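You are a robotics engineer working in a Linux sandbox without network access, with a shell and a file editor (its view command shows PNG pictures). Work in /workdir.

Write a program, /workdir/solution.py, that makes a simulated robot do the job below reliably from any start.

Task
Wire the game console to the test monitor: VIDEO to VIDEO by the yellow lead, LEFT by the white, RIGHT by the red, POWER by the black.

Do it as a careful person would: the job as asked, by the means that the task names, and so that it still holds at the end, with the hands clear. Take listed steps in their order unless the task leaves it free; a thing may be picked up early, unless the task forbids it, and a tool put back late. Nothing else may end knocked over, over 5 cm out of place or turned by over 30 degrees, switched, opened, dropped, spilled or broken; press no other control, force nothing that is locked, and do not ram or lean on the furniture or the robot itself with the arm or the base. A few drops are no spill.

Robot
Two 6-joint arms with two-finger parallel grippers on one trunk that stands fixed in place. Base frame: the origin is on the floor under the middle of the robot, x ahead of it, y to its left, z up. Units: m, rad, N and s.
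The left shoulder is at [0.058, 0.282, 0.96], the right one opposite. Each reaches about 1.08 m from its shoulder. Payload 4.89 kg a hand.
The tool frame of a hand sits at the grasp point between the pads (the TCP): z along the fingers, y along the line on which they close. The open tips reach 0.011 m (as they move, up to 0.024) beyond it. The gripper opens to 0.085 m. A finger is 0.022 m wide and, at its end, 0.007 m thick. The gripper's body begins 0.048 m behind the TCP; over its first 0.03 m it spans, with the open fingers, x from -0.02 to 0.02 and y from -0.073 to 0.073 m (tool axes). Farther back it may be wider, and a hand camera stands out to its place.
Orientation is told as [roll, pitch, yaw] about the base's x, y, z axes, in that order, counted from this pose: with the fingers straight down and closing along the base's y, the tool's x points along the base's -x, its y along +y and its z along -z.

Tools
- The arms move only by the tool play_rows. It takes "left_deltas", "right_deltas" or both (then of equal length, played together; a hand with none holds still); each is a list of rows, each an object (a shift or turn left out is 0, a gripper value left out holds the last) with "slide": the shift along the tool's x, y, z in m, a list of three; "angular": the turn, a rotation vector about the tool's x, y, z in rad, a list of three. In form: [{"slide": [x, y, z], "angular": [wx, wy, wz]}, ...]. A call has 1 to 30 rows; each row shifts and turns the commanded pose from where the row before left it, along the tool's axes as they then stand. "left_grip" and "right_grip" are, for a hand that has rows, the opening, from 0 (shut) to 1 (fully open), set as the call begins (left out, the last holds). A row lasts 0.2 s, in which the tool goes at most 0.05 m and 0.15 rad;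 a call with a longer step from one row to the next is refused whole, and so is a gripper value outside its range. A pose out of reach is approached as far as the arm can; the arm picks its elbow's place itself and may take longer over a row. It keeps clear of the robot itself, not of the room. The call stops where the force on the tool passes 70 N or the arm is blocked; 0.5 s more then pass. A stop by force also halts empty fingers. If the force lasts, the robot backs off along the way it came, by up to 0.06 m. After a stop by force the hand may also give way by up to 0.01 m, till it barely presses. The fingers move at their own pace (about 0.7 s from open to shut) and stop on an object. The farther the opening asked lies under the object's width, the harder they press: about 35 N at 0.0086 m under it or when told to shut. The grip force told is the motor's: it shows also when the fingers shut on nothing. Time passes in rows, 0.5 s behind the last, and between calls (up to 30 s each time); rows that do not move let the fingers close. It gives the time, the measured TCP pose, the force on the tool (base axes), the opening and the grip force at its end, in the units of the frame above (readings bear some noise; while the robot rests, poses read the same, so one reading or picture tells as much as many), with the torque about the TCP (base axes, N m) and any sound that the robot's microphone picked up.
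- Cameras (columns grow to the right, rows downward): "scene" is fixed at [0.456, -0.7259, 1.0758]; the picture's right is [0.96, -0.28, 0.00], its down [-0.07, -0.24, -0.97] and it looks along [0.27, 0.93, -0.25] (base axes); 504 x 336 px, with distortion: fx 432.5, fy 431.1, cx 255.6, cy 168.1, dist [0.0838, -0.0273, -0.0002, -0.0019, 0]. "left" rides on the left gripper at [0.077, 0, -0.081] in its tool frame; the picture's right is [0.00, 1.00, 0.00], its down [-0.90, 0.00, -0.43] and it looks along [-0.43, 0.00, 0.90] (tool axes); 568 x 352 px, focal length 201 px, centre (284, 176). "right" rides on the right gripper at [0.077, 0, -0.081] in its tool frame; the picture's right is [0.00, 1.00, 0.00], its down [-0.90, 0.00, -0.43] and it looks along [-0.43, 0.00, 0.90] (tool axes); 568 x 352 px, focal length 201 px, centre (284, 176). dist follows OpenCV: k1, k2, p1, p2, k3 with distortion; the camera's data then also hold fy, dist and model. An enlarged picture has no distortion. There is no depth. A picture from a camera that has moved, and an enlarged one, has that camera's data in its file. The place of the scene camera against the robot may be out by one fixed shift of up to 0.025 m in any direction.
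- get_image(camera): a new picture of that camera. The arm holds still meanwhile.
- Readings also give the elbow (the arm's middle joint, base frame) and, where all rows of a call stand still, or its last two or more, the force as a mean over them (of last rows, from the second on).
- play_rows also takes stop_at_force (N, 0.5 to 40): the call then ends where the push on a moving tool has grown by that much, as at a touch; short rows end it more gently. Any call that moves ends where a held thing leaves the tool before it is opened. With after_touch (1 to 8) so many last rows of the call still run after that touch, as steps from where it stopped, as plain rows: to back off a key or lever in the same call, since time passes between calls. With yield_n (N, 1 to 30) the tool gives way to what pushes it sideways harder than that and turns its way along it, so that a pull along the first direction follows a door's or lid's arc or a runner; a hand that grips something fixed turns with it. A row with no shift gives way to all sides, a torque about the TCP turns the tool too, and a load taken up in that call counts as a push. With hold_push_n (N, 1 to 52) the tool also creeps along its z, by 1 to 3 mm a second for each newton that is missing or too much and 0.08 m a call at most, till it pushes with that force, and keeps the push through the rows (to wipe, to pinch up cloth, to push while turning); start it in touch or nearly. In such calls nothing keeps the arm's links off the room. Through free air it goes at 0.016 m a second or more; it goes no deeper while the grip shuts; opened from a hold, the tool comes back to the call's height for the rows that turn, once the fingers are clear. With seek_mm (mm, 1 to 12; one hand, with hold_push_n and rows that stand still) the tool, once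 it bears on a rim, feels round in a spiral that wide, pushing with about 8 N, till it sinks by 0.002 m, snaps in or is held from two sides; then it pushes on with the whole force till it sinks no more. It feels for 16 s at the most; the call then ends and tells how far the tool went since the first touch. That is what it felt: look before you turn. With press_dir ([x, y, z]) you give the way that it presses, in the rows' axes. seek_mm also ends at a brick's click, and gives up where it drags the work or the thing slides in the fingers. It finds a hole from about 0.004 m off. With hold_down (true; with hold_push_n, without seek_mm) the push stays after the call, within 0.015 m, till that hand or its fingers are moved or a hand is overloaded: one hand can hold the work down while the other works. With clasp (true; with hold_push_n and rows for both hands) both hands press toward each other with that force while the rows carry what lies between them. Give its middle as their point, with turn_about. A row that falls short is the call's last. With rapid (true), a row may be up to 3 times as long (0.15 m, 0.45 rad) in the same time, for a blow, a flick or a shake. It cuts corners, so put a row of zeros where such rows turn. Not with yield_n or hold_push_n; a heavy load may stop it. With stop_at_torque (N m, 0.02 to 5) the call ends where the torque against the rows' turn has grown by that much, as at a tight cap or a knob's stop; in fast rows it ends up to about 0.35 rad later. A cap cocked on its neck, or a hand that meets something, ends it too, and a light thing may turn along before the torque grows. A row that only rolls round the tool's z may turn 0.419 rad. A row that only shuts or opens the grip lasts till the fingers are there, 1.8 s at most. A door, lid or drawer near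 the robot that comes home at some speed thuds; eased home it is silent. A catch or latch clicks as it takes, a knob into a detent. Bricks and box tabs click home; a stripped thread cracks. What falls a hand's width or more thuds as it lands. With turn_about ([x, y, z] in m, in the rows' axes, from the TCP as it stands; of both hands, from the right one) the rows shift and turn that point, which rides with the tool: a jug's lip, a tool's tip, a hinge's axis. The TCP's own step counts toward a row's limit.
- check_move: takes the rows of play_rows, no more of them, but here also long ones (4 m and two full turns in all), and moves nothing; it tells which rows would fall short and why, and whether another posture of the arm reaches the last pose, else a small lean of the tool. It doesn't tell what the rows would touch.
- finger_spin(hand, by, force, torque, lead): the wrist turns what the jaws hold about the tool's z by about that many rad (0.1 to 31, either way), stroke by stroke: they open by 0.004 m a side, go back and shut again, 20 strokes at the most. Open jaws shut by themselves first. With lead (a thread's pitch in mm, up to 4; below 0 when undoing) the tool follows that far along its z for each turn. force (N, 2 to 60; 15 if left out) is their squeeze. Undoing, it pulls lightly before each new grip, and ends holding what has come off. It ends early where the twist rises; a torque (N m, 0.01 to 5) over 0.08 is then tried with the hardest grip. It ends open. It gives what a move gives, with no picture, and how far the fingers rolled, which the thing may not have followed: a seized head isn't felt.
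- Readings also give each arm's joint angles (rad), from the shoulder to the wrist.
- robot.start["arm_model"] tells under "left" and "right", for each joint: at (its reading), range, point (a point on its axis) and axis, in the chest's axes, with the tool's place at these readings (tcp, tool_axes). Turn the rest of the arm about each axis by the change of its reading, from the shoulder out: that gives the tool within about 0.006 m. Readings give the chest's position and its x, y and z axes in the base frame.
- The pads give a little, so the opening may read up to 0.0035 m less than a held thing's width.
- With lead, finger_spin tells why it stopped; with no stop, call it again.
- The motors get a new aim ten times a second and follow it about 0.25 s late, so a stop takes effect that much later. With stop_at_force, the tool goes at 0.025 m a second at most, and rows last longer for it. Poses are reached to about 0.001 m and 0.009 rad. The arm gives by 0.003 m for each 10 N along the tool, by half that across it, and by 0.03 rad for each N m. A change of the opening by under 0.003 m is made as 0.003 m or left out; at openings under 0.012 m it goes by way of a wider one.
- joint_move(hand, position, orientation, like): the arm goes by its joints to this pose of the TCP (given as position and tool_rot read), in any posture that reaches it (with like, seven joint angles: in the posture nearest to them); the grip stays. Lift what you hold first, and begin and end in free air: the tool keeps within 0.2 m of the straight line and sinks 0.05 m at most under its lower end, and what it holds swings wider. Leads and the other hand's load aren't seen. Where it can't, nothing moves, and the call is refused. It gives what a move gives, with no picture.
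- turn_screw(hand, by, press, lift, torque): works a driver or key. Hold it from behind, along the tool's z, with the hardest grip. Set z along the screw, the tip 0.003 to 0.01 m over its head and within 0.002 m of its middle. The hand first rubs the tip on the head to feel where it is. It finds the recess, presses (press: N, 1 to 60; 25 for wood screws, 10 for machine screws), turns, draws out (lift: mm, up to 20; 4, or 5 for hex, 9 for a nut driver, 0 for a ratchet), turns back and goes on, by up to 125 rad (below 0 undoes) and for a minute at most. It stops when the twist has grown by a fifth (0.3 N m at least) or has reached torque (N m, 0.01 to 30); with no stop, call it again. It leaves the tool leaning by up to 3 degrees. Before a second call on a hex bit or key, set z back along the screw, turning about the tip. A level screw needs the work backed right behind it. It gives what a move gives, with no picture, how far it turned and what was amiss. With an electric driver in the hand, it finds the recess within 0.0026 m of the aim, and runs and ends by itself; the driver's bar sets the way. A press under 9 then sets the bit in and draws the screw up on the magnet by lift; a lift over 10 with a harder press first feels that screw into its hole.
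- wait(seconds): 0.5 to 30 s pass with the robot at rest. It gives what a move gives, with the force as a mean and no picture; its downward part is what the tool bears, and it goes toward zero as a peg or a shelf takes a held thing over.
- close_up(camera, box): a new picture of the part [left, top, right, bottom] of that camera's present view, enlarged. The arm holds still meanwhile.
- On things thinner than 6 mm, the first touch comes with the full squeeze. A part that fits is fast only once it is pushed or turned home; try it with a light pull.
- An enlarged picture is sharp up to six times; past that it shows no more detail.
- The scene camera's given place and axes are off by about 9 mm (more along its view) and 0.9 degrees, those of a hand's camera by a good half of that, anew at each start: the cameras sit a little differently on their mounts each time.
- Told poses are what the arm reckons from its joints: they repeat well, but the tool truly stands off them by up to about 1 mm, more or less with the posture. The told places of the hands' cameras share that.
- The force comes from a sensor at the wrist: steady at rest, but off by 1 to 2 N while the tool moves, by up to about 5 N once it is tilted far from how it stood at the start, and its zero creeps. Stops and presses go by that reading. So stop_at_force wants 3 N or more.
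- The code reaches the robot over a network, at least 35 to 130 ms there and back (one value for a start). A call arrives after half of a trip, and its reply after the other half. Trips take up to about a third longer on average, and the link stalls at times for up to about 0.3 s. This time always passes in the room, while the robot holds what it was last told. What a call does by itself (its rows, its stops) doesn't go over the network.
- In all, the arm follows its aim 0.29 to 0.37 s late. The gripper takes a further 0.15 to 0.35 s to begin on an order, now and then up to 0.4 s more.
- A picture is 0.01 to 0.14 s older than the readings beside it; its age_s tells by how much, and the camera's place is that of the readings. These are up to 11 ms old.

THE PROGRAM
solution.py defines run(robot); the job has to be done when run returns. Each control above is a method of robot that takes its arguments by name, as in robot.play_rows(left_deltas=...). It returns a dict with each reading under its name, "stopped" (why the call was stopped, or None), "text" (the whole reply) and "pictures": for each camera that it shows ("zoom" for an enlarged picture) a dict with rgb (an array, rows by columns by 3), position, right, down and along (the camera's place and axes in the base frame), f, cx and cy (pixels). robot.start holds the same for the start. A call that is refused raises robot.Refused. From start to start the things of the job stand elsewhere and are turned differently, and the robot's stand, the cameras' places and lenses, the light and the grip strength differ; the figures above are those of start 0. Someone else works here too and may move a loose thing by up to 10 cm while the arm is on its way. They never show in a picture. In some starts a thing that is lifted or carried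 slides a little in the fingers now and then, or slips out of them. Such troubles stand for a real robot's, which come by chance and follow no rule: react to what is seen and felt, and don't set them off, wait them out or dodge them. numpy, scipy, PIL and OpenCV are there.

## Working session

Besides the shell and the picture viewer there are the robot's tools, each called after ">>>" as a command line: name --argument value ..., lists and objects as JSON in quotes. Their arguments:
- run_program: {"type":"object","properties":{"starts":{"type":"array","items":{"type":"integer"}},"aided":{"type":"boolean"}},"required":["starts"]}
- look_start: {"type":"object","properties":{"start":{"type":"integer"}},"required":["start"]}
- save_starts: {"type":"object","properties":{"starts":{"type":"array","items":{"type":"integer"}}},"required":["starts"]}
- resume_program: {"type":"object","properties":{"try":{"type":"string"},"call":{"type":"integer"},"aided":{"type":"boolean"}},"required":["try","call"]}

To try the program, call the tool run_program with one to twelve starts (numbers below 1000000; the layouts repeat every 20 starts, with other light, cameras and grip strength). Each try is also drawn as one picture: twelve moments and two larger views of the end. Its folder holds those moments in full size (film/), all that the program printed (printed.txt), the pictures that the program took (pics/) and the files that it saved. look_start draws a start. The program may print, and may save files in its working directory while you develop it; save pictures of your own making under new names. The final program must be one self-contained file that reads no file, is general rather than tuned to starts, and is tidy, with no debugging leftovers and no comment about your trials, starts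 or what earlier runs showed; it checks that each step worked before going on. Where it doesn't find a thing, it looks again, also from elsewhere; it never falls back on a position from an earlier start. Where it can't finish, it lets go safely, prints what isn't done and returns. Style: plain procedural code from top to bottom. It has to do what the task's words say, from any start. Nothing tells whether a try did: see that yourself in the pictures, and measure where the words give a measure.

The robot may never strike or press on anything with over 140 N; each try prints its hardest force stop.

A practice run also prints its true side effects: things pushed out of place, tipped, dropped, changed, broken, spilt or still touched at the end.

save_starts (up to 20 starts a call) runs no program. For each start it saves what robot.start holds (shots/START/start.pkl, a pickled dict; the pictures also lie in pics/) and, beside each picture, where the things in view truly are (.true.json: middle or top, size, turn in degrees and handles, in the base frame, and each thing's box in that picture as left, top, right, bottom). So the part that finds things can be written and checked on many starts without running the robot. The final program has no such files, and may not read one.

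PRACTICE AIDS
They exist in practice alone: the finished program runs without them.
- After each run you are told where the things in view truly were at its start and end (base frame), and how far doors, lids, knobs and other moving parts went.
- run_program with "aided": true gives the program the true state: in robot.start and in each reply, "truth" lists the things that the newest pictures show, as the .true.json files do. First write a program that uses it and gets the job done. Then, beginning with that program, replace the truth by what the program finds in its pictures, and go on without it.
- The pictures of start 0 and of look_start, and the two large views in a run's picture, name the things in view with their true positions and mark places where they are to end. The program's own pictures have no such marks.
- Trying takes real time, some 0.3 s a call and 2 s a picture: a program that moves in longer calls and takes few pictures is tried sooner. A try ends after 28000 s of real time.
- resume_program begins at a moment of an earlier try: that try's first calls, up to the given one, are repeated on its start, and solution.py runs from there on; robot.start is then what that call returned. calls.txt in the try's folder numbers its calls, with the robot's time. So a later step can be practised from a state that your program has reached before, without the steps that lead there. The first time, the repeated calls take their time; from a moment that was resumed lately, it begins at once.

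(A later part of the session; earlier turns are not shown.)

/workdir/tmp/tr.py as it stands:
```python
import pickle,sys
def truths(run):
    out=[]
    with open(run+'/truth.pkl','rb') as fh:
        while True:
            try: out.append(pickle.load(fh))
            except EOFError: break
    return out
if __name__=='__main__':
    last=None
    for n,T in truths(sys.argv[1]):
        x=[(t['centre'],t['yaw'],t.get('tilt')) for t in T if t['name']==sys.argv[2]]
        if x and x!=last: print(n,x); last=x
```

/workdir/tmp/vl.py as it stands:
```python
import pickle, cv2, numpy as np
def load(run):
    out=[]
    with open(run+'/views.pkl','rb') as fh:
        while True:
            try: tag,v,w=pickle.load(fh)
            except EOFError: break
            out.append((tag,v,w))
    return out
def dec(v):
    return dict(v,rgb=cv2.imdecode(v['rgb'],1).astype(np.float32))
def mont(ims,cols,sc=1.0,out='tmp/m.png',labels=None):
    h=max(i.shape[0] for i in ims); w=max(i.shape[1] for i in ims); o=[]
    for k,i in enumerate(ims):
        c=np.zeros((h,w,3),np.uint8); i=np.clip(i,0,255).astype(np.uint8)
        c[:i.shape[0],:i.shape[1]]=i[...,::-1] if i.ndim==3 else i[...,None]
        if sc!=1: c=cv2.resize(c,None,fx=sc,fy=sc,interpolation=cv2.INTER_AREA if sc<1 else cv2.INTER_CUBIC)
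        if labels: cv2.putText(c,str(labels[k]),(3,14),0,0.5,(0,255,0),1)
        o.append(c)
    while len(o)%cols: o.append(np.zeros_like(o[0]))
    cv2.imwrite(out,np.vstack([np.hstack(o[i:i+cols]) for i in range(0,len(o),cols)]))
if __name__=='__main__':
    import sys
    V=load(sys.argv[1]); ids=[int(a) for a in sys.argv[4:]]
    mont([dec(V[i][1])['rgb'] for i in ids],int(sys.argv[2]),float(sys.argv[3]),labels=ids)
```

>>> run_program --starts '[6,16,13,18]' --aided true

```text
start 6: the program ran to its end; ended at 457 s after 405 calls; force stops 0; side effects: none; picture: runs/009_start6/film.png
truly, at the start (base frame, m): white lead middle [0.517, 0.327, 0.743]; white plug middle [0.637, 0.302, 0.746], turned -117.0 degrees; white plug middle [0.602, 0.246, 0.746], turned -117.0 degrees; black lead middle [0.489, 0.101, 0.743]; black plug middle [0.599, 0.15, 0.746], turned -81.0 degrees; black plug middle [0.603, 0.084, 0.746], turned -81.0 degrees; red lead middle [0.525, -0.027, 0.743]; red plug middle [0.625, 0.041, 0.746], turned -73.0 degrees; red plug middle [0.644, -0.024, 0.746], turned -71.0 degrees; yellow lead middle [0.525, -0.053, 0.745]; yellow plug middle [0.65, -0.081, 0.746], turned -114.0 degrees; yellow plug middle [0.603, -0.133, 0.746], turned -116.0 degrees; test monitor middle [0.765, -0.035, 0.847], turned -90.0 degrees; black arcade button middle [0.61, 0.596, 0.755], turned -90.0 degrees; ball top middle [0.728, 0.608, 0.756], turned -90.0 degrees; game console middle [0.757, 0.21, 0.772], turned -92.0 degrees
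truly, at the end (base frame, m): white lead middle [0.58, 0.097, 0.756]; white plug middle [0.689, 0.186, 0.774], turned -90.0 degrees; white plug middle [0.688, 0.009, 0.774], turned -90.0 degrees; black lead middle [0.586, 0.162, 0.756]; black plug middle [0.687, 0.274, 0.774], turned -89.0 degrees; black plug middle [0.686, 0.053, 0.774], turned -90.0 degrees; red lead middle [0.586, 0.029, 0.757]; red plug middle [0.689, 0.142, 0.774], turned -90.0 degrees; red plug middle [0.689, -0.079, 0.774], turned -90.0 degrees; yellow lead middle [0.597, 0.102, 0.762]; yellow plug middle [0.689, 0.23, 0.774], turned -89.0 degrees; yellow plug middle [0.689, -0.035, 0.774], turned -90.0 degrees; test monitor middle [0.765, -0.035, 0.847], turned -90.0 degrees; contact rubber middle [0.639, -0.354, 0.756], turned -90.0 degrees; game console middle [0.766, 0.208, 0.772], turned -90.0 degrees; blue arcade button middle [0.547, 0.594, 0.755], turned -90.0 degrees
('yellow', 'c', True), ('yellow', 'm', True)] -> ('yellow', 'monitor')
   direct right [ 0.5291 -0.1077  0.7466 -0.3083  0.0007] [ 0.4705  0.134   0.7463 -0.5     0.    ]
   close look [ 0.529  -0.1074  0.7462 -0.3155 -0.0215] 1.0
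   rings True [-0.0012  0.0003  0.    ]
   held [-0.2876  0.      0.5409  0.2874] [-0.7733 -0.3186  0.031   0.8304] 0.74
   held [-0.7733 -0.3186  0.031   0.8304] [-1.6648  0.296   0.3226  0.8634] 0.69
   held [-1.6648  0.296   0.3226  0.8634] [-1.9594  0.3189  0.7922  1.0224] 0.7
   front error [-0.0007 -0.      0.0002]
   push short 0.0016 [-16.2   1.2   0.9]  heard: snap False
      seat red monitor 0.003 0.71 -0.19
      seat black console 0.002 0.48 -0.12
      seat white console 0.002 0.54 -0.19
      seat black monitor 0.002 0.83 -0.29
      seat white monitor 0.001 0.56 -0.2
      seat yellow monitor 0.004 0.77 -0.16
      seat red console 0.002 0.72 -0.28
survey 7 [('yellow', 'c', np.False_)] -> ('yellow', 'console')
   pull ('right', array([0.5047, 0.0089, 0.7408]), array([ 0.44  , -0.0179,  0.7408]))
   cord seen [[0.  0.  0.  0.  0.  0.  0.  0.  0.  0.  0.  0.  0.5 1.  1.  1.  1.  1.  1.  1.  0.5 0.  0.  0.  0. ]]
      seat red monitor 0.004 0.75 -0.17
      seat black console 0.001 0.51 -0.14
      seat white console 0.001 0.54 -0.2
      seat black monitor 0.001 0.87 -0.37
      seat white monitor 0.001 0.6 -0.24
      seat yellow monitor 0.004 0.76 -0.15
      seat red console 0.001 0.81 -0.34
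survey 7 [('yellow', 'c', True)] -> ('yellow', 'console')
   direct left [0.493  0.0548 0.7467 1.8628 0.015 ] [0.4704 0.0595 0.7463 0.5    0.    ]
   close look [0.4932 0.055  0.7466 1.8679 0.0476] 0.47
   rings True [0.0015 0.0011 0.    ]
   held [-0.0883  0.     -0.175   0.1692] [ 0.1688  0.4143  0.7501 -0.4826] 0.79
   held [ 0.1688  0.4143  0.7501 -0.4826] [ 0.6327 -0.0815  0.5106 -0.7561] 0.75
   held [ 0.6327 -0.0815  0.5106 -0.7561] [ 0.7952  0.2101  0.3367 -0.5566] 0.76
   front error [ 0.0001  0.0008 -0.0004]
   push short 0.0053 [ 0.   1.3 -0.9]  True
   push short 0.0052 [-0.9  1.2 -1.4]  True
   push short 0.0011 [-18.    2.6   1.6]  heard: snap False
      seat red monitor 0.004 0.75 -0.19
      seat yellow console 0.006 0.44 -0.01
      seat black console 0.002 0.4 -0.12
      seat white console 0.003 0.42 -0.09
      seat black monitor 0.001 0.83 -0.34
      seat white monitor 0.002 0.6 -0.24
      seat yellow monitor 0.004 0.75 -0.17
      seat red console 0.002 0.53 -0.14
survey 8 [] -> None
real 921 cpu 80

start 16: the program ran to its end; ended at 480 s after 377 calls; force stops 0; side effects: none; picture: runs/009_start16/film.png
truly, at the start (base frame, m): white lead middle [0.61, 0.157, 0.744]; white plug middle [0.698, 0.243, 0.746], turned -62.0 degrees; white plug middle [0.724, 0.183, 0.746], turned -61.0 degrees; black lead middle [0.58, 0.085, 0.743]; black plug middle [0.692, 0.127, 0.747], turned -85.0 degrees; black plug middle [0.694, 0.062, 0.746], turned -85.0 degrees; red lead middle [0.534, -0.002, 0.742]; red plug middle [0.657, -0.008, 0.746], turned -108.0 degrees; red plug middle [0.63, -0.068, 0.746], turned -109.0 degrees; yellow lead middle [0.592, -0.197, 0.743]; yellow plug middle [0.703, -0.146, 0.746],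 turned -81.0 degrees; yellow plug middle [0.708, -0.212, 0.746], turned -80.0 degrees; test monitor middle [0.865, -0.135, 0.847], turned -90.0 degrees; contact rubber middle [0.739, -0.454, 0.756], turned -90.0 degrees; yellow arcade button middle [0.585, 0.494, 0.755], turned -90.0 degrees; ribbed rest middle [0.77, -0.492, 0.747], turned -90.0 degrees
truly, at the end (base frame, m): white lead middle [0.681, 0.006, 0.756]; white plug middle [0.788, 0.093, 0.774], turned -90.0 degrees; white plug middle [0.789, -0.091, 0.774], turned -90.0 degrees; black lead middle [0.688, 0.067, 0.757]; black plug middle [0.787, 0.181, 0.774], turned -89.0 degrees; black plug middle [0.786, -0.047, 0.774], turned -90.0 degrees; red lead middle [0.688, -0.065, 0.756]; red plug middle [0.789, 0.049, 0.774], turned -90.0 degrees; red plug middle [0.789, -0.179, 0.774], turned -90.0 degrees; yellow lead middle [0.696, 0.0, 0.762]; yellow plug middle [0.789, 0.137, 0.774], turned -89.0 degrees; yellow plug middle [0.788, -0.135, 0.774], turned -90.0 degrees; test monitor middle [0.865, -0.135, 0.847], turned -90.0 degrees; contact rubber middle [0.739, -0.454, 0.756], turned -90.0 degrees; game console middle [0.866, 0.116, 0.772], turned -90.0 degrees; blue arcade button middle [0.647, 0.494, 0.755], turned -90.0 degrees
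 -0.1775  0.7469 -0.2995 -0.0097] [ 0.5703 -0.0256  0.7461  0.5     0.    ]
   close look [ 0.6694 -0.1768  0.7466 -0.3049 -0.0293] 0.99
      seat black console 0.001 0.59 -0.22
      seat white monitor 0.002 0.49 -0.1
      seat white console 0.006 0.46 0.03
      seat black monitor 0.0 0.57 -0.23
      seat red console 0.001 0.75 -0.25
      seat red monitor 0.005 0.63 -0.03
survey 6 [('yellow', 'c', True), ('yellow', 'm', True)] -> ('yellow', 'monitor')
   direct right [ 0.7038 -0.212   0.7465 -0.0759 -0.0133] [ 0.5706  0.0423  0.7461 -0.5     0.    ]
   close look [ 0.7037 -0.2116  0.7462 -0.0771 -0.0273] 1.0
   rings True [-0.001   0.0001  0.    ]
   held [-0.1387  0.      0.5652 -0.229 ] [-0.387  -0.2511  0.134   0.1299] 0.76
   held [-0.387  -0.2511  0.134   0.1299] [-0.4866  0.1269 -0.0267  0.4395] 0.71
   front error [ 0.0007 -0.0003  0.    ]
   push short 0.0011 [-11.3   0.   -0.1]  heard: snap False
      seat black console 0.001 0.61 -0.29
      seat white monitor 0.004 0.47 -0.1
      seat white console 0.006 0.49 0.02
      seat black monitor 0.002 0.59 -0.23
      seat red console 0.002 0.75 -0.24
      seat red monitor 0.005 0.57 -0.05
      seat yellow monitor 0.003 0.53 -0.06
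survey 7 [('yellow', 'c', True)] -> ('yellow', 'console')
   direct left [ 0.5751 -0.0145  0.7469  1.5096  0.0505] [ 0.5707 -0.0256  0.7461  0.5     0.    ]
   close look [ 0.5755 -0.0144  0.7471  1.5047 -0.0201] 0.97
   rings True [-0.0001  0.0004  0.    ]
   held [ 0.8788  0.      0.5839 -0.1146] [ 1.5028  0.1978  1.6809 -0.6942] 0.76
   held [ 1.5028  0.1978  1.6809 -0.6942] [ 2.064   0.1642  1.4854 -0.6571] 0.76
   front error [ 0.0005 -0.0005 -0.0002]
   push short 0.0056 [0.1 1.2 0.9]  True
   push short 0.0053 [-0.3  0.9  0.3]  True
   push short 0.0039 [0.2 1.2 0. ]  True
   held [ 2.064   0.1642  1.4854 -0.6571] [ 2.0656 -0.0011  0.8747  0.5582] 0.75
   held [ 2.0656 -0.0011  0.8747  0.5582] [2.1159 0.1521 1.5094 0.5468] 0.75
   held [2.1159 0.1521 1.5094 0.5468] [2.2519 0.1633 1.202  0.6026] 0.75
   front error [ 0.     -0.0003 -0.    ]
   push short -0.0002 [-11.3   2.1   1.8]  heard: snap False
      seat black console 0.0 0.55 -0.22
      seat white monitor 0.003 0.48 -0.07
      seat white console 0.007 0.39 0.04
      seat black monitor 0.001 0.66 -0.25
      seat yellow console 0.001 0.47 -0.1
      seat red console 0.001 0.69 -0.23
      seat red monitor 0.006 0.63 -0.02
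      seat yellow monitor 0.003 0.53 -0.06
survey 8 [] -> None
real 837 cpu 80

start 13: the program ran to its end; ended at 415 s after 329 calls; force stops 0; side effects: none; picture: runs/009_start13/film.png
truly, at the start (base frame, m): white lead middle [0.509, 0.068, 0.744]; white plug middle [0.623, 0.08, 0.746], turned -101.0 degrees; white plug middle [0.621, 0.018, 0.746], turned -103.0 degrees; black lead middle [0.578, 0.035, 0.743]; black plug middle [0.698, 0.005, 0.746], turned -118.0 degrees; black plug middle [0.655, -0.048, 0.746], turned -119.0 degrees; red lead middle [0.574, -0.071, 0.743]; red plug middle [0.693, -0.099, 0.746], turned -118.0 degrees; red plug middle [0.657, -0.155, 0.746], turned -118.0 degrees; yellow lead middle [0.529, -0.323, 0.743]; yellow plug middle [0.63, -0.254, 0.746], turned -71.0 degrees; yellow plug middle [0.646, -0.318, 0.746], turned -71.0 degrees; test monitor middle [0.805, -0.192, 0.847], turned -89.0 degrees; contact rubber middle [0.689, -0.504, 0.756], turned -90.0 degrees; pad circuit board middle [0.75, -0.542, 0.758], turned -90.0 degrees; ribbed rest middle [0.72, -0.542, 0.747], turned -90.0 degrees
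truly, at the end (base frame, m): white lead middle [0.627, -0.05, 0.758]; white plug middle [0.739, 0.044, 0.774], turned -90.0 degrees; white plug middle [0.728, -0.149, 0.774], turned -89.0 degrees; black lead middle [0.634, 0.015, 0.757]; black plug middle [0.737, 0.132, 0.774], turned -90.0 degrees; black plug middle [0.726, -0.105, 0.774], turned -90.0 degrees; red lead middle [0.635, -0.117, 0.756]; red plug middle [0.739, 0.0, 0.774], turned -90.0 degrees; red plug middle [0.729, -0.237, 0.774], turned -90.0 degrees; yellow lead middle [0.645, -0.052, 0.76]; yellow plug middle [0.739, 0.087, 0.774], turned -90.0 degrees; yellow plug middle [0.729, -0.193, 0.774], turned -90.0 degrees; test monitor middle [0.805, -0.192, 0.847], turned -89.0 degrees; contact rubber middle [0.689, -0.504, 0.756], turned -90.0 degrees; game console middle [0.816, 0.066, 0.772], turned -90.0 degrees; blue arcade button middle [0.597, 0.444, 0.755], turned -90.0 degrees
at red monitor 0.003 0.75 -0.22
      seat yellow console 0.004 0.66 -0.13
      seat black monitor 0.0 0.86 -0.51
      seat black console 0.002 0.6 -0.19
survey 6 [('white', 'c', True), ('white', 'm', np.False_)] -> ('white', 'console')
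   direct left [ 0.6462  0.1422  0.7479 -0.2239 -0.0045] [ 0.5306 -0.0388  0.7463  0.5     0.    ]
   close look [ 0.6463  0.142   0.747  -0.2165 -0.0642] 0.95
   rings True [ 0.0003 -0.0002  0.    ]
   held [ 0.2112  0.      0.6608 -0.1146] [-0.2672 -0.1973  0.767   0.0434] 0.78
   held [-0.2672 -0.1973  0.767   0.0434] [-0.4142 -0.2729  0.6565  0.0813] 0.67
   held [-0.4142 -0.2729  0.6565  0.0813] [-0.2081 -0.142   0.6488 -0.0173] 0.68
   front error [-0.0004 -0.0001 -0.0004]
   push short 0.0013 [-14.9   0.9   2.1]  heard: snap False
      seat yellow monitor 0.003 0.73 -0.19
      seat red console 0.002 0.82 -0.31
      seat red monitor 0.002 0.72 -0.22
      seat yellow console 0.004 0.69 -0.11
      seat black monitor 0.0 0.82 -0.45
      seat white console 0.004 0.4 -0.05
      seat black console 0.002 0.76 -0.31
survey 7 [('white', 'm', np.False_)] -> ('white', 'monitor')
   pull ('left', array([0.5587, 0.0443, 0.7413]), array([0.5233, 0.0796, 0.7413]))
   cord seen [[0.  0.  0.  0.  0.  0.  0.  0.  0.  1.  1.  1.  1.  1.  1.  0.9 0.  0.  0.  0.  0.  0.  0.  0.  0. ]]
      seat yellow monitor 0.002 0.73 -0.21
      seat red console 0.001 0.83 -0.31
      seat red monitor 0.002 0.72 -0.23
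      seat yellow console 0.004 0.7 -0.15
      seat black monitor 0.0 0.85 -0.5
      seat white console 0.005 0.45 -0.05
      seat black console 0.002 0.74 -0.31
survey 7 [('white', 'm', True)] -> ('white', 'monitor')
   direct right [ 0.5381  0.0113  0.7465 -1.5337 -0.0227] [ 0.5308 -0.0667  0.7463 -0.5     0.    ]
   close look [ 0.5381  0.011   0.7464 -1.5366 -0.0552] 0.8
   rings True [ 0.0003 -0.0001  0.    ]
   held [ 0.7116  0.      0.6791 -0.0003] [0.7203 0.3029 0.3467 1.0042] 0.75
   held [0.7203 0.3029 0.3467 1.0042] [ 0.0517  0.2671  0.4369 -0.5739] 0.68
   front error [-0.0008 -0.0001 -0.0002]
   push short 0.0015 [-15.9  -0.7   4.9]  heard: snap False
      seat yellow monitor 0.003 0.75 -0.19
      seat red console 0.001 0.84 -0.32
      seat red monitor 0.003 0.74 -0.23
      seat yellow console 0.004 0.71 -0.14
      seat black monitor 0.0 0.82 -0.43
      seat white console 0.002 0.42 -0.07
      seat white monitor 0.002 0.49 -0.16
      seat black console 0.002 0.74 -0.29
survey 8 [] -> None
real 753 cpu 69

start 18: the program ran to its end; ended at 527 s after 461 calls; force stops 0; side effects: none; picture: runs/009_start18/film.png
truly, at the start (base frame, m): white lead middle [0.571, 0.047, 0.744]; white plug middle [0.69, 0.076, 0.746], turned -91.0 degrees; white plug middle [0.683, 0.01, 0.746], turned -91.0 degrees; black lead middle [0.563, -0.001, 0.743]; black plug middle [0.674, 0.044, 0.746], turned -84.0 degrees; black plug middle [0.676, -0.022, 0.746], turned -84.0 degrees; red lead middle [0.512, -0.127, 0.743]; red plug middle [0.634, -0.113, 0.746], turned -99.0 degrees; red plug middle [0.618, -0.178, 0.746], turned -99.0 degrees; yellow lead middle [0.564, -0.242, 0.743]; yellow plug middle [0.685, -0.266, 0.746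], turned -116.0 degrees; yellow plug middle [0.65, -0.322, 0.746], turned -116.0 degrees; test monitor middle [0.815, -0.185, 0.847], turned -90.0 degrees; black arcade button middle [0.66, 0.446, 0.755], turned -90.0 degrees; contact rubber middle [0.689, -0.504, 0.756], turned -90.0 degrees; blue arcade button middle [0.597, 0.444, 0.755], turned -90.0 degrees
truly, at the end (base frame, m): white lead middle [0.63, -0.053, 0.758]; white plug middle [0.739, 0.036, 0.774], turned -90.0 degrees; white plug middle [0.739, -0.141, 0.774], turned -90.0 degrees; black lead middle [0.636, 0.015, 0.756]; black plug middle [0.737, 0.123, 0.774], turned -89.0 degrees; black plug middle [0.736, -0.097, 0.774], turned -90.0 degrees; red lead middle [0.636, -0.119, 0.757]; red plug middle [0.739, -0.008, 0.774], turned -90.0 degrees; red plug middle [0.739, -0.229, 0.774], turned -90.0 degrees; yellow lead middle [0.645, -0.053, 0.759]; yellow plug middle [0.739, 0.08, 0.774], turned -90.0 degrees; yellow plug middle [0.739, -0.185, 0.774], turned -90.0 degrees; test monitor middle [0.815, -0.185, 0.847], turned -90.0 degrees; contact rubber middle [0.689, -0.503, 0.756], turned -90.0 degrees; game console middle [0.816, 0.058, 0.772], turned -90.0 degrees; blue arcade button middle [0.597, 0.444, 0.755], turned -90.0 degrees
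or 0.003 0.67 -0.14
      seat red monitor 0.002 0.7 -0.21
      seat black console 0.001 0.47 -0.16
      seat yellow console 0.004 0.65 -0.11
      seat red console 0.001 0.82 -0.28
survey 6 [('white', 'c', True), ('white', 'm', True)] -> ('white', 'console')
   pull ('left', array([0.5755, 0.1206, 0.7415]), array([0.6032, 0.1321, 0.7415]))
   cord seen [[0.  0.  0.  0.  0.  0.  0.  0.  0.  0.  0.9 1.  1.  1.  1.  1.  1.  0.5 0.  0.  0.  0.  0.  0.  0. ]]
      seat black monitor 0.001 0.73 -0.43
      seat yellow monitor 0.003 0.66 -0.17
      seat red monitor 0.002 0.7 -0.23
      seat black console 0.001 0.57 -0.21
      seat yellow console 0.004 0.67 -0.09
      seat red console 0.001 0.79 -0.3
survey 6 [('white', 'c', True), ('white', 'm', True)] -> ('white', 'console')
   direct left [0.6396 0.1407 0.7478 0.2727 0.0087] [ 0.5201 -0.0159  0.747   0.5     0.    ]
   close look [ 0.6396  0.1409  0.7475  0.2713 -0.0381] 0.93
   rings True [0.0002 0.0004 0.    ]
   held [-0.044   0.      0.5431 -0.1149] [-0.7288 -0.0609  1.1878 -0.652 ] 0.76
   held [-0.7288 -0.0609  1.1878 -0.652 ] [-0.5566  0.1085  1.2458 -0.6133] 0.65
   held [-0.5566  0.1085  1.2458 -0.6133] [-0.4528  0.1184  1.1388 -0.5121] 0.67
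   front error [-0.0001 -0.0002 -0.0001]
   push short 0.0007 [-15.7   1.1   0.7]  heard: snap False
      seat black monitor 0.0 0.76 -0.43
      seat yellow monitor 0.003 0.71 -0.2
      seat red monitor 0.002 0.72 -0.23
      seat white console 0.002 0.49 -0.11
      seat black console 0.001 0.44 -0.14
      seat yellow console 0.004 0.58 -0.09
      seat red console 0.002 0.82 -0.32
survey 7 [('white', 'm', True)] -> ('white', 'monitor')
   direct right [ 0.5448 -0.0843  0.749  -1.583   0.1615] [ 0.5353 -0.0741  0.747  -0.5     0.    ]
   close look [ 0.5443 -0.0844  0.7497 -1.529  -0.1121] 0.78
   rings True [-0.0005  0.0004  0.    ]
   held [-0.0638  0.      1.1187 -2.7557] [-0.3283 -0.197  -1.4025  4.1426] 0.74
   held [-0.3283 -0.197  -1.4025  4.1426] [-0.0416 -0.0093 -0.9705  3.0828] 0.65
   front error [-0.0002 -0.0003 -0.0002]
   push short 0.0013 [-13.5   0.4   2.2]  heard: snap False
      seat red console 0.001 0.82 -0.33
      seat black monitor 0.001 0.67 -0.32
      seat yellow monitor 0.003 0.66 -0.19
      seat red monitor 0.002 0.7 -0.24
      seat white monitor 0.001 0.44 -0.15
      seat black console 0.002 0.5 -0.18
      seat yellow console 0.004 0.59 -0.07
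      seat white console 0.002 0.5 -0.12
survey 8 [] -> None
real 905 cpu 92
```

View /workdir/runs/009_start6/film.png

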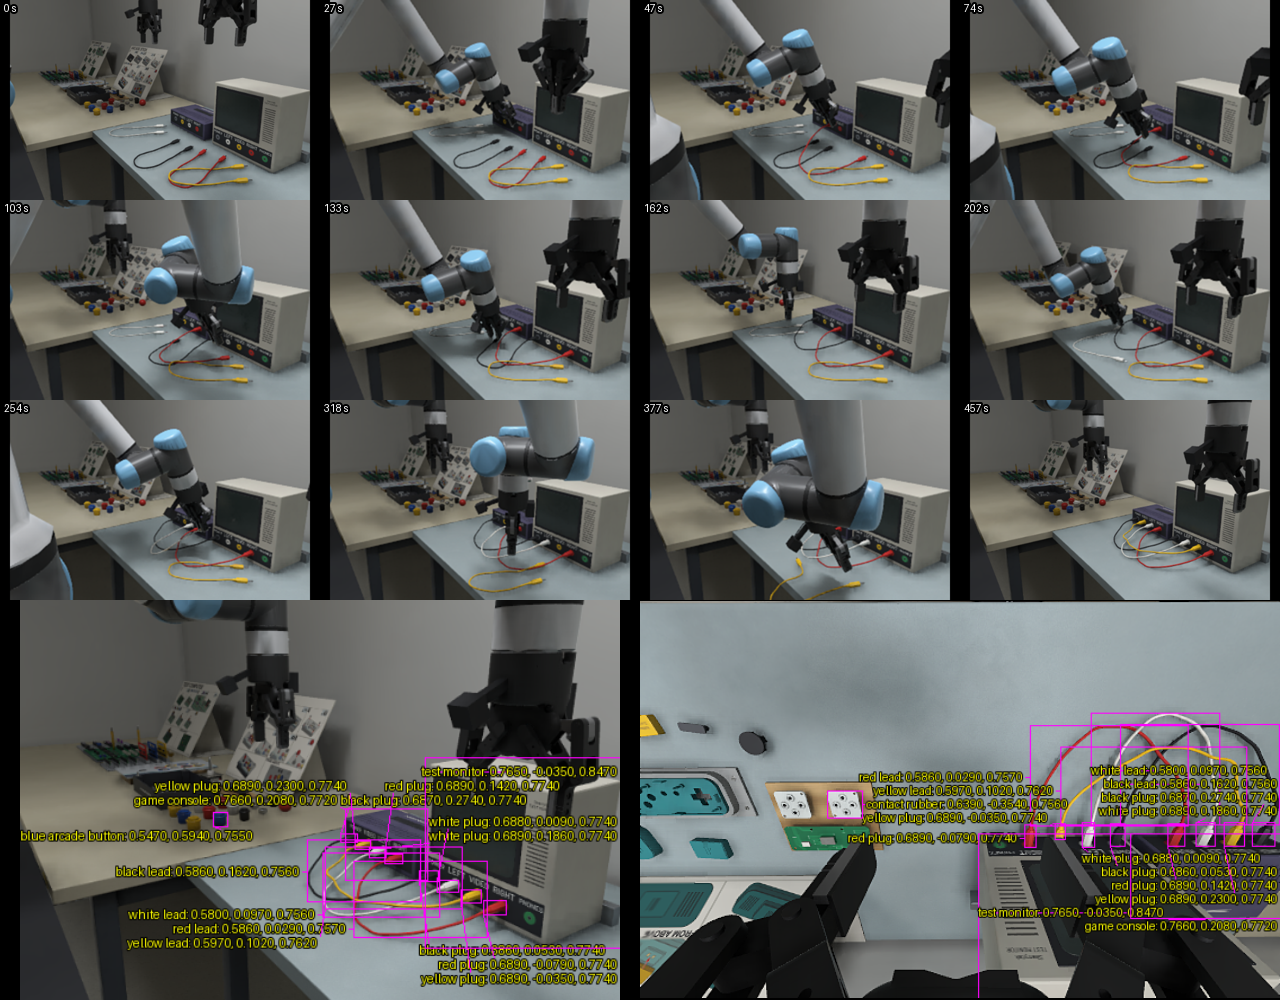

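```bash
cd /workdir
mkdir -p keep; cp -r dev keep/dev009; for s in 6 18; do echo == $s; grep -v "      seat\|   held\|   rings\|cord seen" runs/009_start$s/printed.txt | cut -c1-200; done
```

```text
== 6
seated [ 0.6919  0.2112  0.7743 -0.032 ] [ 0.702   0.2077  0.7743 -0.0308] [0.6958 0.211  0.7737]
survey 0 [('yellow', 'c', True), ('yellow', 'm', True), ('red', 'c', True), ('red', 'm', True), ('black', 'c', True), ('black', 'm', True), ('white', 'c', True), ('white', 'm', True)] -> ('red', 'cons
   direct left [0.622  0.0388 0.746  0.3065 0.0116] [0.5303 0.0304 0.7463 0.5    0.    ]
   close look [0.6221 0.0391 0.7461 0.3045 0.0051] 0.98
   front error [-0.0005 -0.0005 -0.0003]
   push short 0.001 [-14.3   2.8   0.6]  heard: snap False
survey 1 [('yellow', 'c', True), ('yellow', 'm', True), ('red', 'm', True), ('black', 'c', np.False_), ('black', 'm', True), ('white', 'c', True), ('white', 'm', True)] -> ('black', 'monitor')
   direct left [0.6027 0.0832 0.7447 0.1476 0.0027] [ 0.4856  0.163   0.7463 -0.5     0.    ]
   close look [0.6029 0.0839 0.7453 0.1485 0.0029] 0.91
   front error [ 0.      0.0001 -0.0003]
   push short 0.0002 [-10.6   1.3   0.7]  heard: snap False
survey 2 [('yellow', 'c', True), ('yellow', 'm', True), ('red', 'm', True), ('black', 'c', np.False_), ('white', 'c', True), ('white', 'm', True)] -> ('red', 'monitor')
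   direct right [ 0.6521 -0.0251  0.7468 -0.2978 -0.0134] [ 0.5153  0.0757  0.7463 -0.5     0.    ]
   close look [ 0.6523 -0.0245  0.7467 -0.2903 -0.0317] 0.93
   front error [ 0.0001 -0.0004  0.0003]
   push short 0.0 [-13.8  -0.8   1.4]  heard: snap False
survey 3 [('yellow', 'c', np.False_), ('yellow', 'm', True), ('black', 'c', True), ('white', 'c', True), ('white', 'm', True)] -> ('black', 'console')
   direct left [0.6095 0.1588 0.7446 0.4675 0.0031] [0.4856 0.1624 0.7463 0.5    0.    ]
   close look [0.6098 0.1591 0.7452 0.4637 0.0045] 0.93
   front error [-0.0002  0.0007  0.0001]
   push short 0.0001 [-14.    1.6   2.9]  heard: snap False
survey 4 [('yellow', 'c', np.False_), ('yellow', 'm', True), ('white', 'c', True), ('white', 'm', np.False_)] -> ('white', 'monitor')
   pull ('left', array([0.5615, 0.2665, 0.7408]), array([0.5337, 0.278 , 0.7408]))
survey 4 [('yellow', 'c', np.False_), ('yellow', 'm', True), ('white', 'c', True), ('white', 'm', True)] -> ('white', 'monitor')
   relay left [ 0.5794  0.2757  0.7472 -0.1337  0.0306] [ 0.4854  0.0749  0.7463 -0.5     0.    ]
   close look [ 0.5796  0.2759  0.747  -0.1347 -0.0173] 0.91
survey 4 [('yellow', 'c', np.False_), ('yellow', 'm', True), ('white', 'c', True), ('white', 'm', True)] -> ('white', 'console')
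   direct left [ 0.6318  0.298   0.7463  0.335  -0.0045] [0.4704 0.1333 0.7463 0.5    0.    ]
   close look [ 0.6313  0.2984  0.747   0.3391 -0.0111] 0.83
   front error [0.001  0.0001 0.0001]
   push short 0.0074 [-1.   1.5 -2.1]  True
   push short 0.0064 [ 1.2  1.1 -1.7]  True
   push short 0.006 [-0.5  0.6 -1.2]  True
   front error [ 0.0003 -0.0003  0.    ]
   push short 0.0026 [ 2.7  1.3 -2.8]  True
   push short 0.0018 [ 0.1  1.1 -1.6]  True
   push short 0.0005 [-12.1   1.3  -0.4]  heard: snap False
survey 5 [('yellow', 'c', np.False_), ('yellow', 'm', True), ('white', 'm', True)] -> ('white', 'monitor')
   direct left [ 0.4868  0.0699  0.7495 -1.3623 -0.0811] [ 0.4854  0.0749  0.7463 -0.5     0.    ]
   close look [ 0.4877  0.0698  0.7473 -1.3543 -0.0752] 0.87
   front error [-0.     -0.0002 -0.0001]
   push short 0.0014 [-1.3  0.9 -0.6]  heard: snap True
survey 6 [('yellow', 'c', np.False_), ('yellow', 'm', True)] -> ('yellow', 'console')
   pull ('left', array([0.5077, 0.0297, 0.7408]), array([0.4177, 0.0297, 0.7408]))
survey 6 [('yellow', 'c', np.False_), ('yellow', 'm', True)] -> ('yellow', 'console')
   pull ('right', array([0.5019, 0.0071, 0.7408]), array([ 0.5287, -0.0576,  0.7408]))
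survey 6 [('yellow', 'c', np.False_), ('yellow', 'm', True)] -> ('yellow', 'console')
   pull ('right', array([ 0.5197, -0.029 ,  0.7408]), array([ 0.5312, -0.0567,  0.7408]))
survey 6 [('yellow', 'c', np.False_), ('yellow', 'm', True)] -> ('yellow', 'console')
   pull ('right', array([ 0.5319, -0.0434,  0.7409]), array([ 0.5511, -0.0896,  0.7409]))
survey 6 [('yellow', 'c', True), ('yellow', 'm', True)] -> ('yellow', 'console')
   relay right [ 0.5904 -0.0753  0.7558  0.5222  0.2352] [0.4705 0.0592 0.7463 0.5    0.    ]
   close look [ 0.5898 -0.0749  0.756   0.5079  0.2047] 0.95
survey 6 [('yellow', 'c', True), ('yellow', 'm', True)] -> ('yellow', 'monitor')
   direct right [ 0.5291 -0.1077  0.7466 -0.3083  0.0007] [ 0.4705  0.134   0.7463 -0.5     0.    ]
   close look [ 0.529  -0.1074  0.7462 -0.3155 -0.0215] 1.0
   front error [-0.0007 -0.      0.0002]
   push short 0.0016 [-16.2   1.2   0.9]  heard: snap False
survey 7 [('yellow', 'c', np.False_)] -> ('yellow', 'console')
   pull ('right', array([0.5047, 0.0089, 0.7408]), array([ 0.44  , -0.0179,  0.7408]))
survey 7 [('yellow', 'c', True)] -> ('yellow', 'console')
   direct left [0.493  0.0548 0.7467 1.8628 0.015 ] [0.4704 0.0595 0.7463 0.5    0.    ]
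   close look [0.4932 0.055  0.7466 1.8679 0.0476] 0.47
   front error [ 0.0001  0.0008 -0.0004]
   push short 0.0053 [ 0.   1.3 -0.9]  True
   push short 0.0052 [-0.9  1.2 -1.4]  True
   push short 0.0011 [-18.    2.6   1.6]  heard: snap False
survey 8 [] -> None
real 921 cpu 80
== 18
seated [ 0.7364  0.0598  0.775  -0.0211] [ 0.7488  0.0584  0.775  -0.0098] [0.7418 0.059  0.7757]
survey 0 [('yellow', 'c', True), ('yellow', 'm', True), ('red', 'c', True), ('red', 'm', True), ('black', 'c', True), ('black', 'm', True), ('white', 'c', True), ('white', 'm', True)] -> ('black', 'co
   direct left [ 0.674   0.0438  0.7454  0.1116 -0.0026] [0.5495 0.0429 0.747  0.5    0.    ]
   close look [ 0.674   0.0442  0.7458  0.1082 -0.    ] 0.95
   front error [-0.0005 -0.0002  0.0002]
   push short 0.0012 [-13.5   0.1   1. ]  heard: snap False
survey 1 [('yellow', 'c', True), ('yellow', 'm', True), ('red', 'c', True), ('red', 'm', True), ('black', 'm', True), ('white', 'c', True), ('white', 'm', True)] -> ('black', 'monitor')
   direct right [ 0.677  -0.0224  0.7458 -0.1269  0.0002] [ 0.5346 -0.0309  0.747  -0.5     0.    ]
   close look [ 0.677  -0.0222  0.7459 -0.1252 -0.    ] 0.92
   front error [-0.0006  0.0003  0.0001]
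   push short 0.0002 [-13.   -2.1   2.5]  heard: snap False
survey 2 [('yellow', 'c', True), ('yellow', 'm', True), ('red', 'c', True), ('red', 'm', True), ('white', 'c', True), ('white', 'm', False)] -> ('red', 'monitor')
   direct right [ 0.6148 -0.1774  0.747  -0.1617 -0.0009] [ 0.5344 -0.1179  0.747  -0.5     0.    ]
   close look [ 0.6148 -0.1771  0.7467 -0.1621 -0.0145] 1.0
   front error [ 0.0001  0.0003 -0.0001]
   push short 0.0009 [-11.   -0.8   1.9]  heard: snap False
survey 3 [('yellow', 'c', True), ('yellow', 'm', True), ('red', 'c', True), ('white', 'c', True), ('white', 'm', False)] -> ('red', 'console')
   direct right [ 0.6399 -0.1097  0.7467  0.5981  0.0078] [ 0.5345 -0.119   0.747   0.5     0.    ]
   close look [ 0.6397 -0.1094  0.7469  0.5901 -0.0074] 0.99
   front error [ 0.0005  0.0003 -0.0002]
   push short -0.0005 [-8.3 -2.3  0.6]  heard: snap False
survey 4 [('yellow', 'c', True), ('yellow', 'm', True), ('white', 'c', True), ('white', 'm', False)] -> ('white', 'monitor')
   pull ('left', array([0.5424, 0.0063, 0.7415]), array([0.4929, 0.0558, 0.7415]))
survey 4 [('yellow', 'c', True), ('yellow', 'm', True), ('white', 'c', np.False_), ('white', 'm', False)] -> ('yellow', 'console')
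   relay right [ 0.6817 -0.2643  0.7471 -0.4574  0.0008] [ 0.5351 -0.0748  0.747   0.5     0.    ]
   close look [ 0.6817 -0.2643  0.7469 -0.4602 -0.0097] 1.0
survey 4 [('yellow', 'c', True), ('yellow', 'm', True), ('white', 'c', np.False_), ('white', 'm', False)] -> ('yellow', 'monitor')
   direct right [ 0.647  -0.3206  0.7472 -0.4418 -0.0145] [ 0.535  -0.0157  0.747  -0.5     0.    ]
   close look [ 0.647  -0.3206  0.7471 -0.4421 -0.0199] 1.0
   front error [0.0002 0.0005 0.0001]
   push short 0.0009 [-16.4  -2.6   3.3]  heard: snap False
survey 5 [('yellow', 'c', True), ('white', 'c', np.False_), ('white', 'm', False)] -> ('yellow', 'console')
   direct left [ 0.539  -0.0647  0.7468  1.3858  0.0332] [ 0.5351 -0.075   0.747   0.5     0.    ]
   close look [ 0.5385 -0.0646  0.7473  1.3822  0.0032] 0.96
   front error [-0.0002 -0.0002 -0.    ]
   push short 0.0006 [-14.4  -0.5   2.5]  heard: snap False
survey 6 [('white', 'c', np.False_), ('white', 'm', False)] -> ('white', 'monitor')
   pull ('left', array([0.5424, 0.0502, 0.7415]), array([0.5424, 0.1002, 0.7415]))
survey 6 [('white', 'c', np.False_), ('white', 'm', np.False_)] -> ('white', 'console')
   pull ('right', array([ 0.6548, -0.4934,  0.7794]), array([ 0.6357, -0.4472,  0.7794]))
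survey 6 [('white', 'c', np.False_), ('white', 'm', np.False_)] -> ('white', 'console')
   pull ('right', array([ 0.6988, -0.5111,  0.7489]), array([ 0.6721, -0.4464,  0.7489]))
survey 6 [('white', 'c', np.False_), ('white', 'm', np.False_)] -> ('white', 'console')
   pull ('right', array([ 0.6588, -0.4995,  0.7707]), array([ 0.6473, -0.4717,  0.7707]))
survey 6 [('white', 'c', np.False_), ('white', 'm', np.False_)] -> ('white', 'console')
   pull ('right', array([ 0.66  , -0.4944,  0.7719]), array([ 0.6485, -0.4667,  0.7719]))
survey 6 [('white', 'c', np.False_), ('white', 'm', np.False_)] -> ('white', 'console')
   pull ('right', array([ 0.6613, -0.4974,  0.7689]), array([ 0.6613, -0.4674,  0.7689]))
survey 6 [('white', 'c', np.False_), ('white', 'm', np.False_)] -> ('white', 'console')
   pull ('right', array([ 0.6547, -0.4802,  0.7787]), array([ 0.6432, -0.4525,  0.7787]))
survey 6 [('white', 'c', np.False_), ('white', 'm', np.False_)] -> ('white', 'monitor')
   pull ('left', array([0.576 , 0.1137, 0.7415]), array([0.576 , 0.1437, 0.7415]))
survey 6 [('white', 'c', True), ('white', 'm', False)] -> ('white', 'monitor')
   pull ('left', array([0.5171, 0.0842, 0.7415]), array([0.4871, 0.0842, 0.7415]))
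survey 6 [('white', 'c', True), ('white', 'm', True)] -> ('white', 'monitor')
   relay left [ 0.5889  0.0777  0.7515 -0.1946  0.0993] [ 0.5355 -0.0746  0.747  -0.5     0.    ]
   close look [ 0.589   0.0778  0.7507 -0.1919  0.0573] 0.95
survey 6 [('white', 'c', True), ('white', 'm', True)] -> ('white', 'console')
   pull ('left', array([0.5755, 0.1206, 0.7415]), array([0.6032, 0.1321, 0.7415]))
survey 6 [('white', 'c', True), ('white', 'm', True)] -> ('white', 'console')
   direct left [0.6396 0.1407 0.7478 0.2727 0.0087] [ 0.5201 -0.0159  0.747   0.5     0.    ]
   close look [ 0.6396  0.1409  0.7475  0.2713 -0.0381] 0.93
   front error [-0.0001 -0.0002 -0.0001]
   push short 0.0007 [-15.7   1.1   0.7]  heard: snap False
survey 7 [('white', 'm', True)] -> ('white', 'monitor')
   direct right [ 0.5448 -0.0843  0.749  -1.583   0.1615] [ 0.5353 -0.0741  0.747  -0.5     0.    ]
   close look [ 0.5443 -0.0844  0.7497 -1.529  -0.1121] 0.78
   front error [-0.0002 -0.0003 -0.0002]
   push short 0.0013 [-13.5   0.4   2.2]  heard: snap False
survey 8 [] -> None
real 905 cpu 92
```

```bash
cd /workdir; python3 tmp/sv.py runs/009_start18 0 4 5 7 8 9 14 15 | grep -v seat
```

```text
(no output)
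```

View /workdir/tmp/m.png

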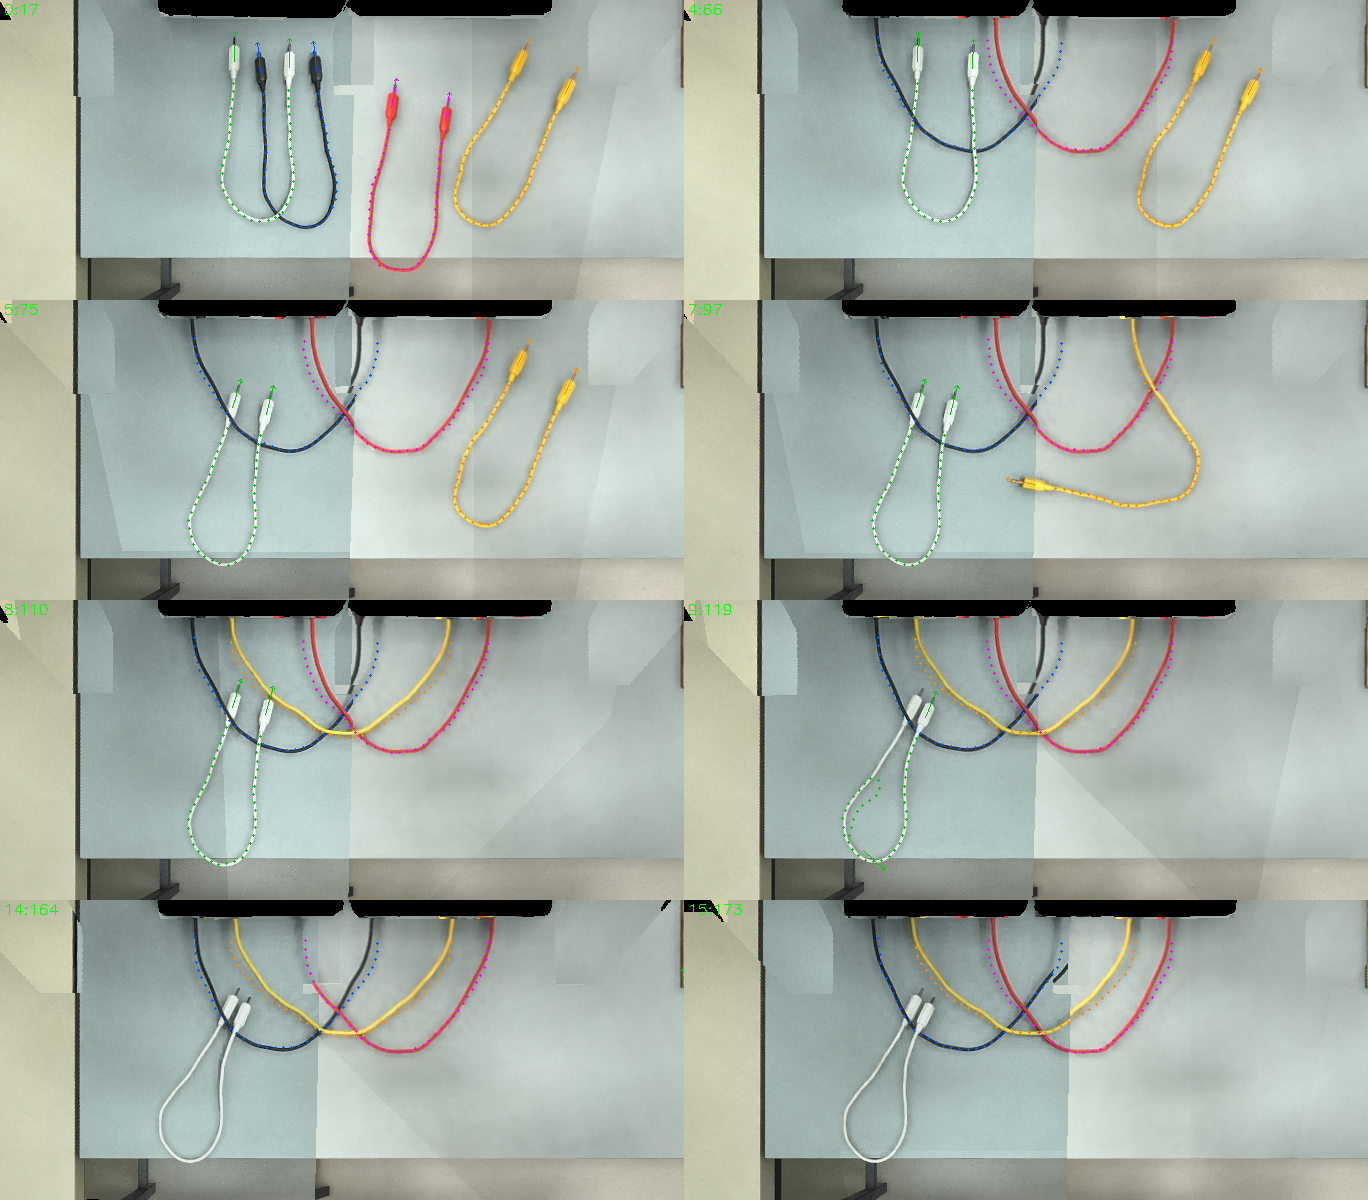

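```bash
cd /workdir; python3 tmp/sv.py runs/009_start6 0 4 8 9 10 11 12 13 14 15 | grep -v seat; python3 tmp/tr.py runs/009_start6 "game console" | uniq -f1 | head -30
```

```text
0 [([0.757, 0.21, 0.772], -92.0, 0)]
16 [([0.766, 0.208, 0.772], -90.0, 0)]
```

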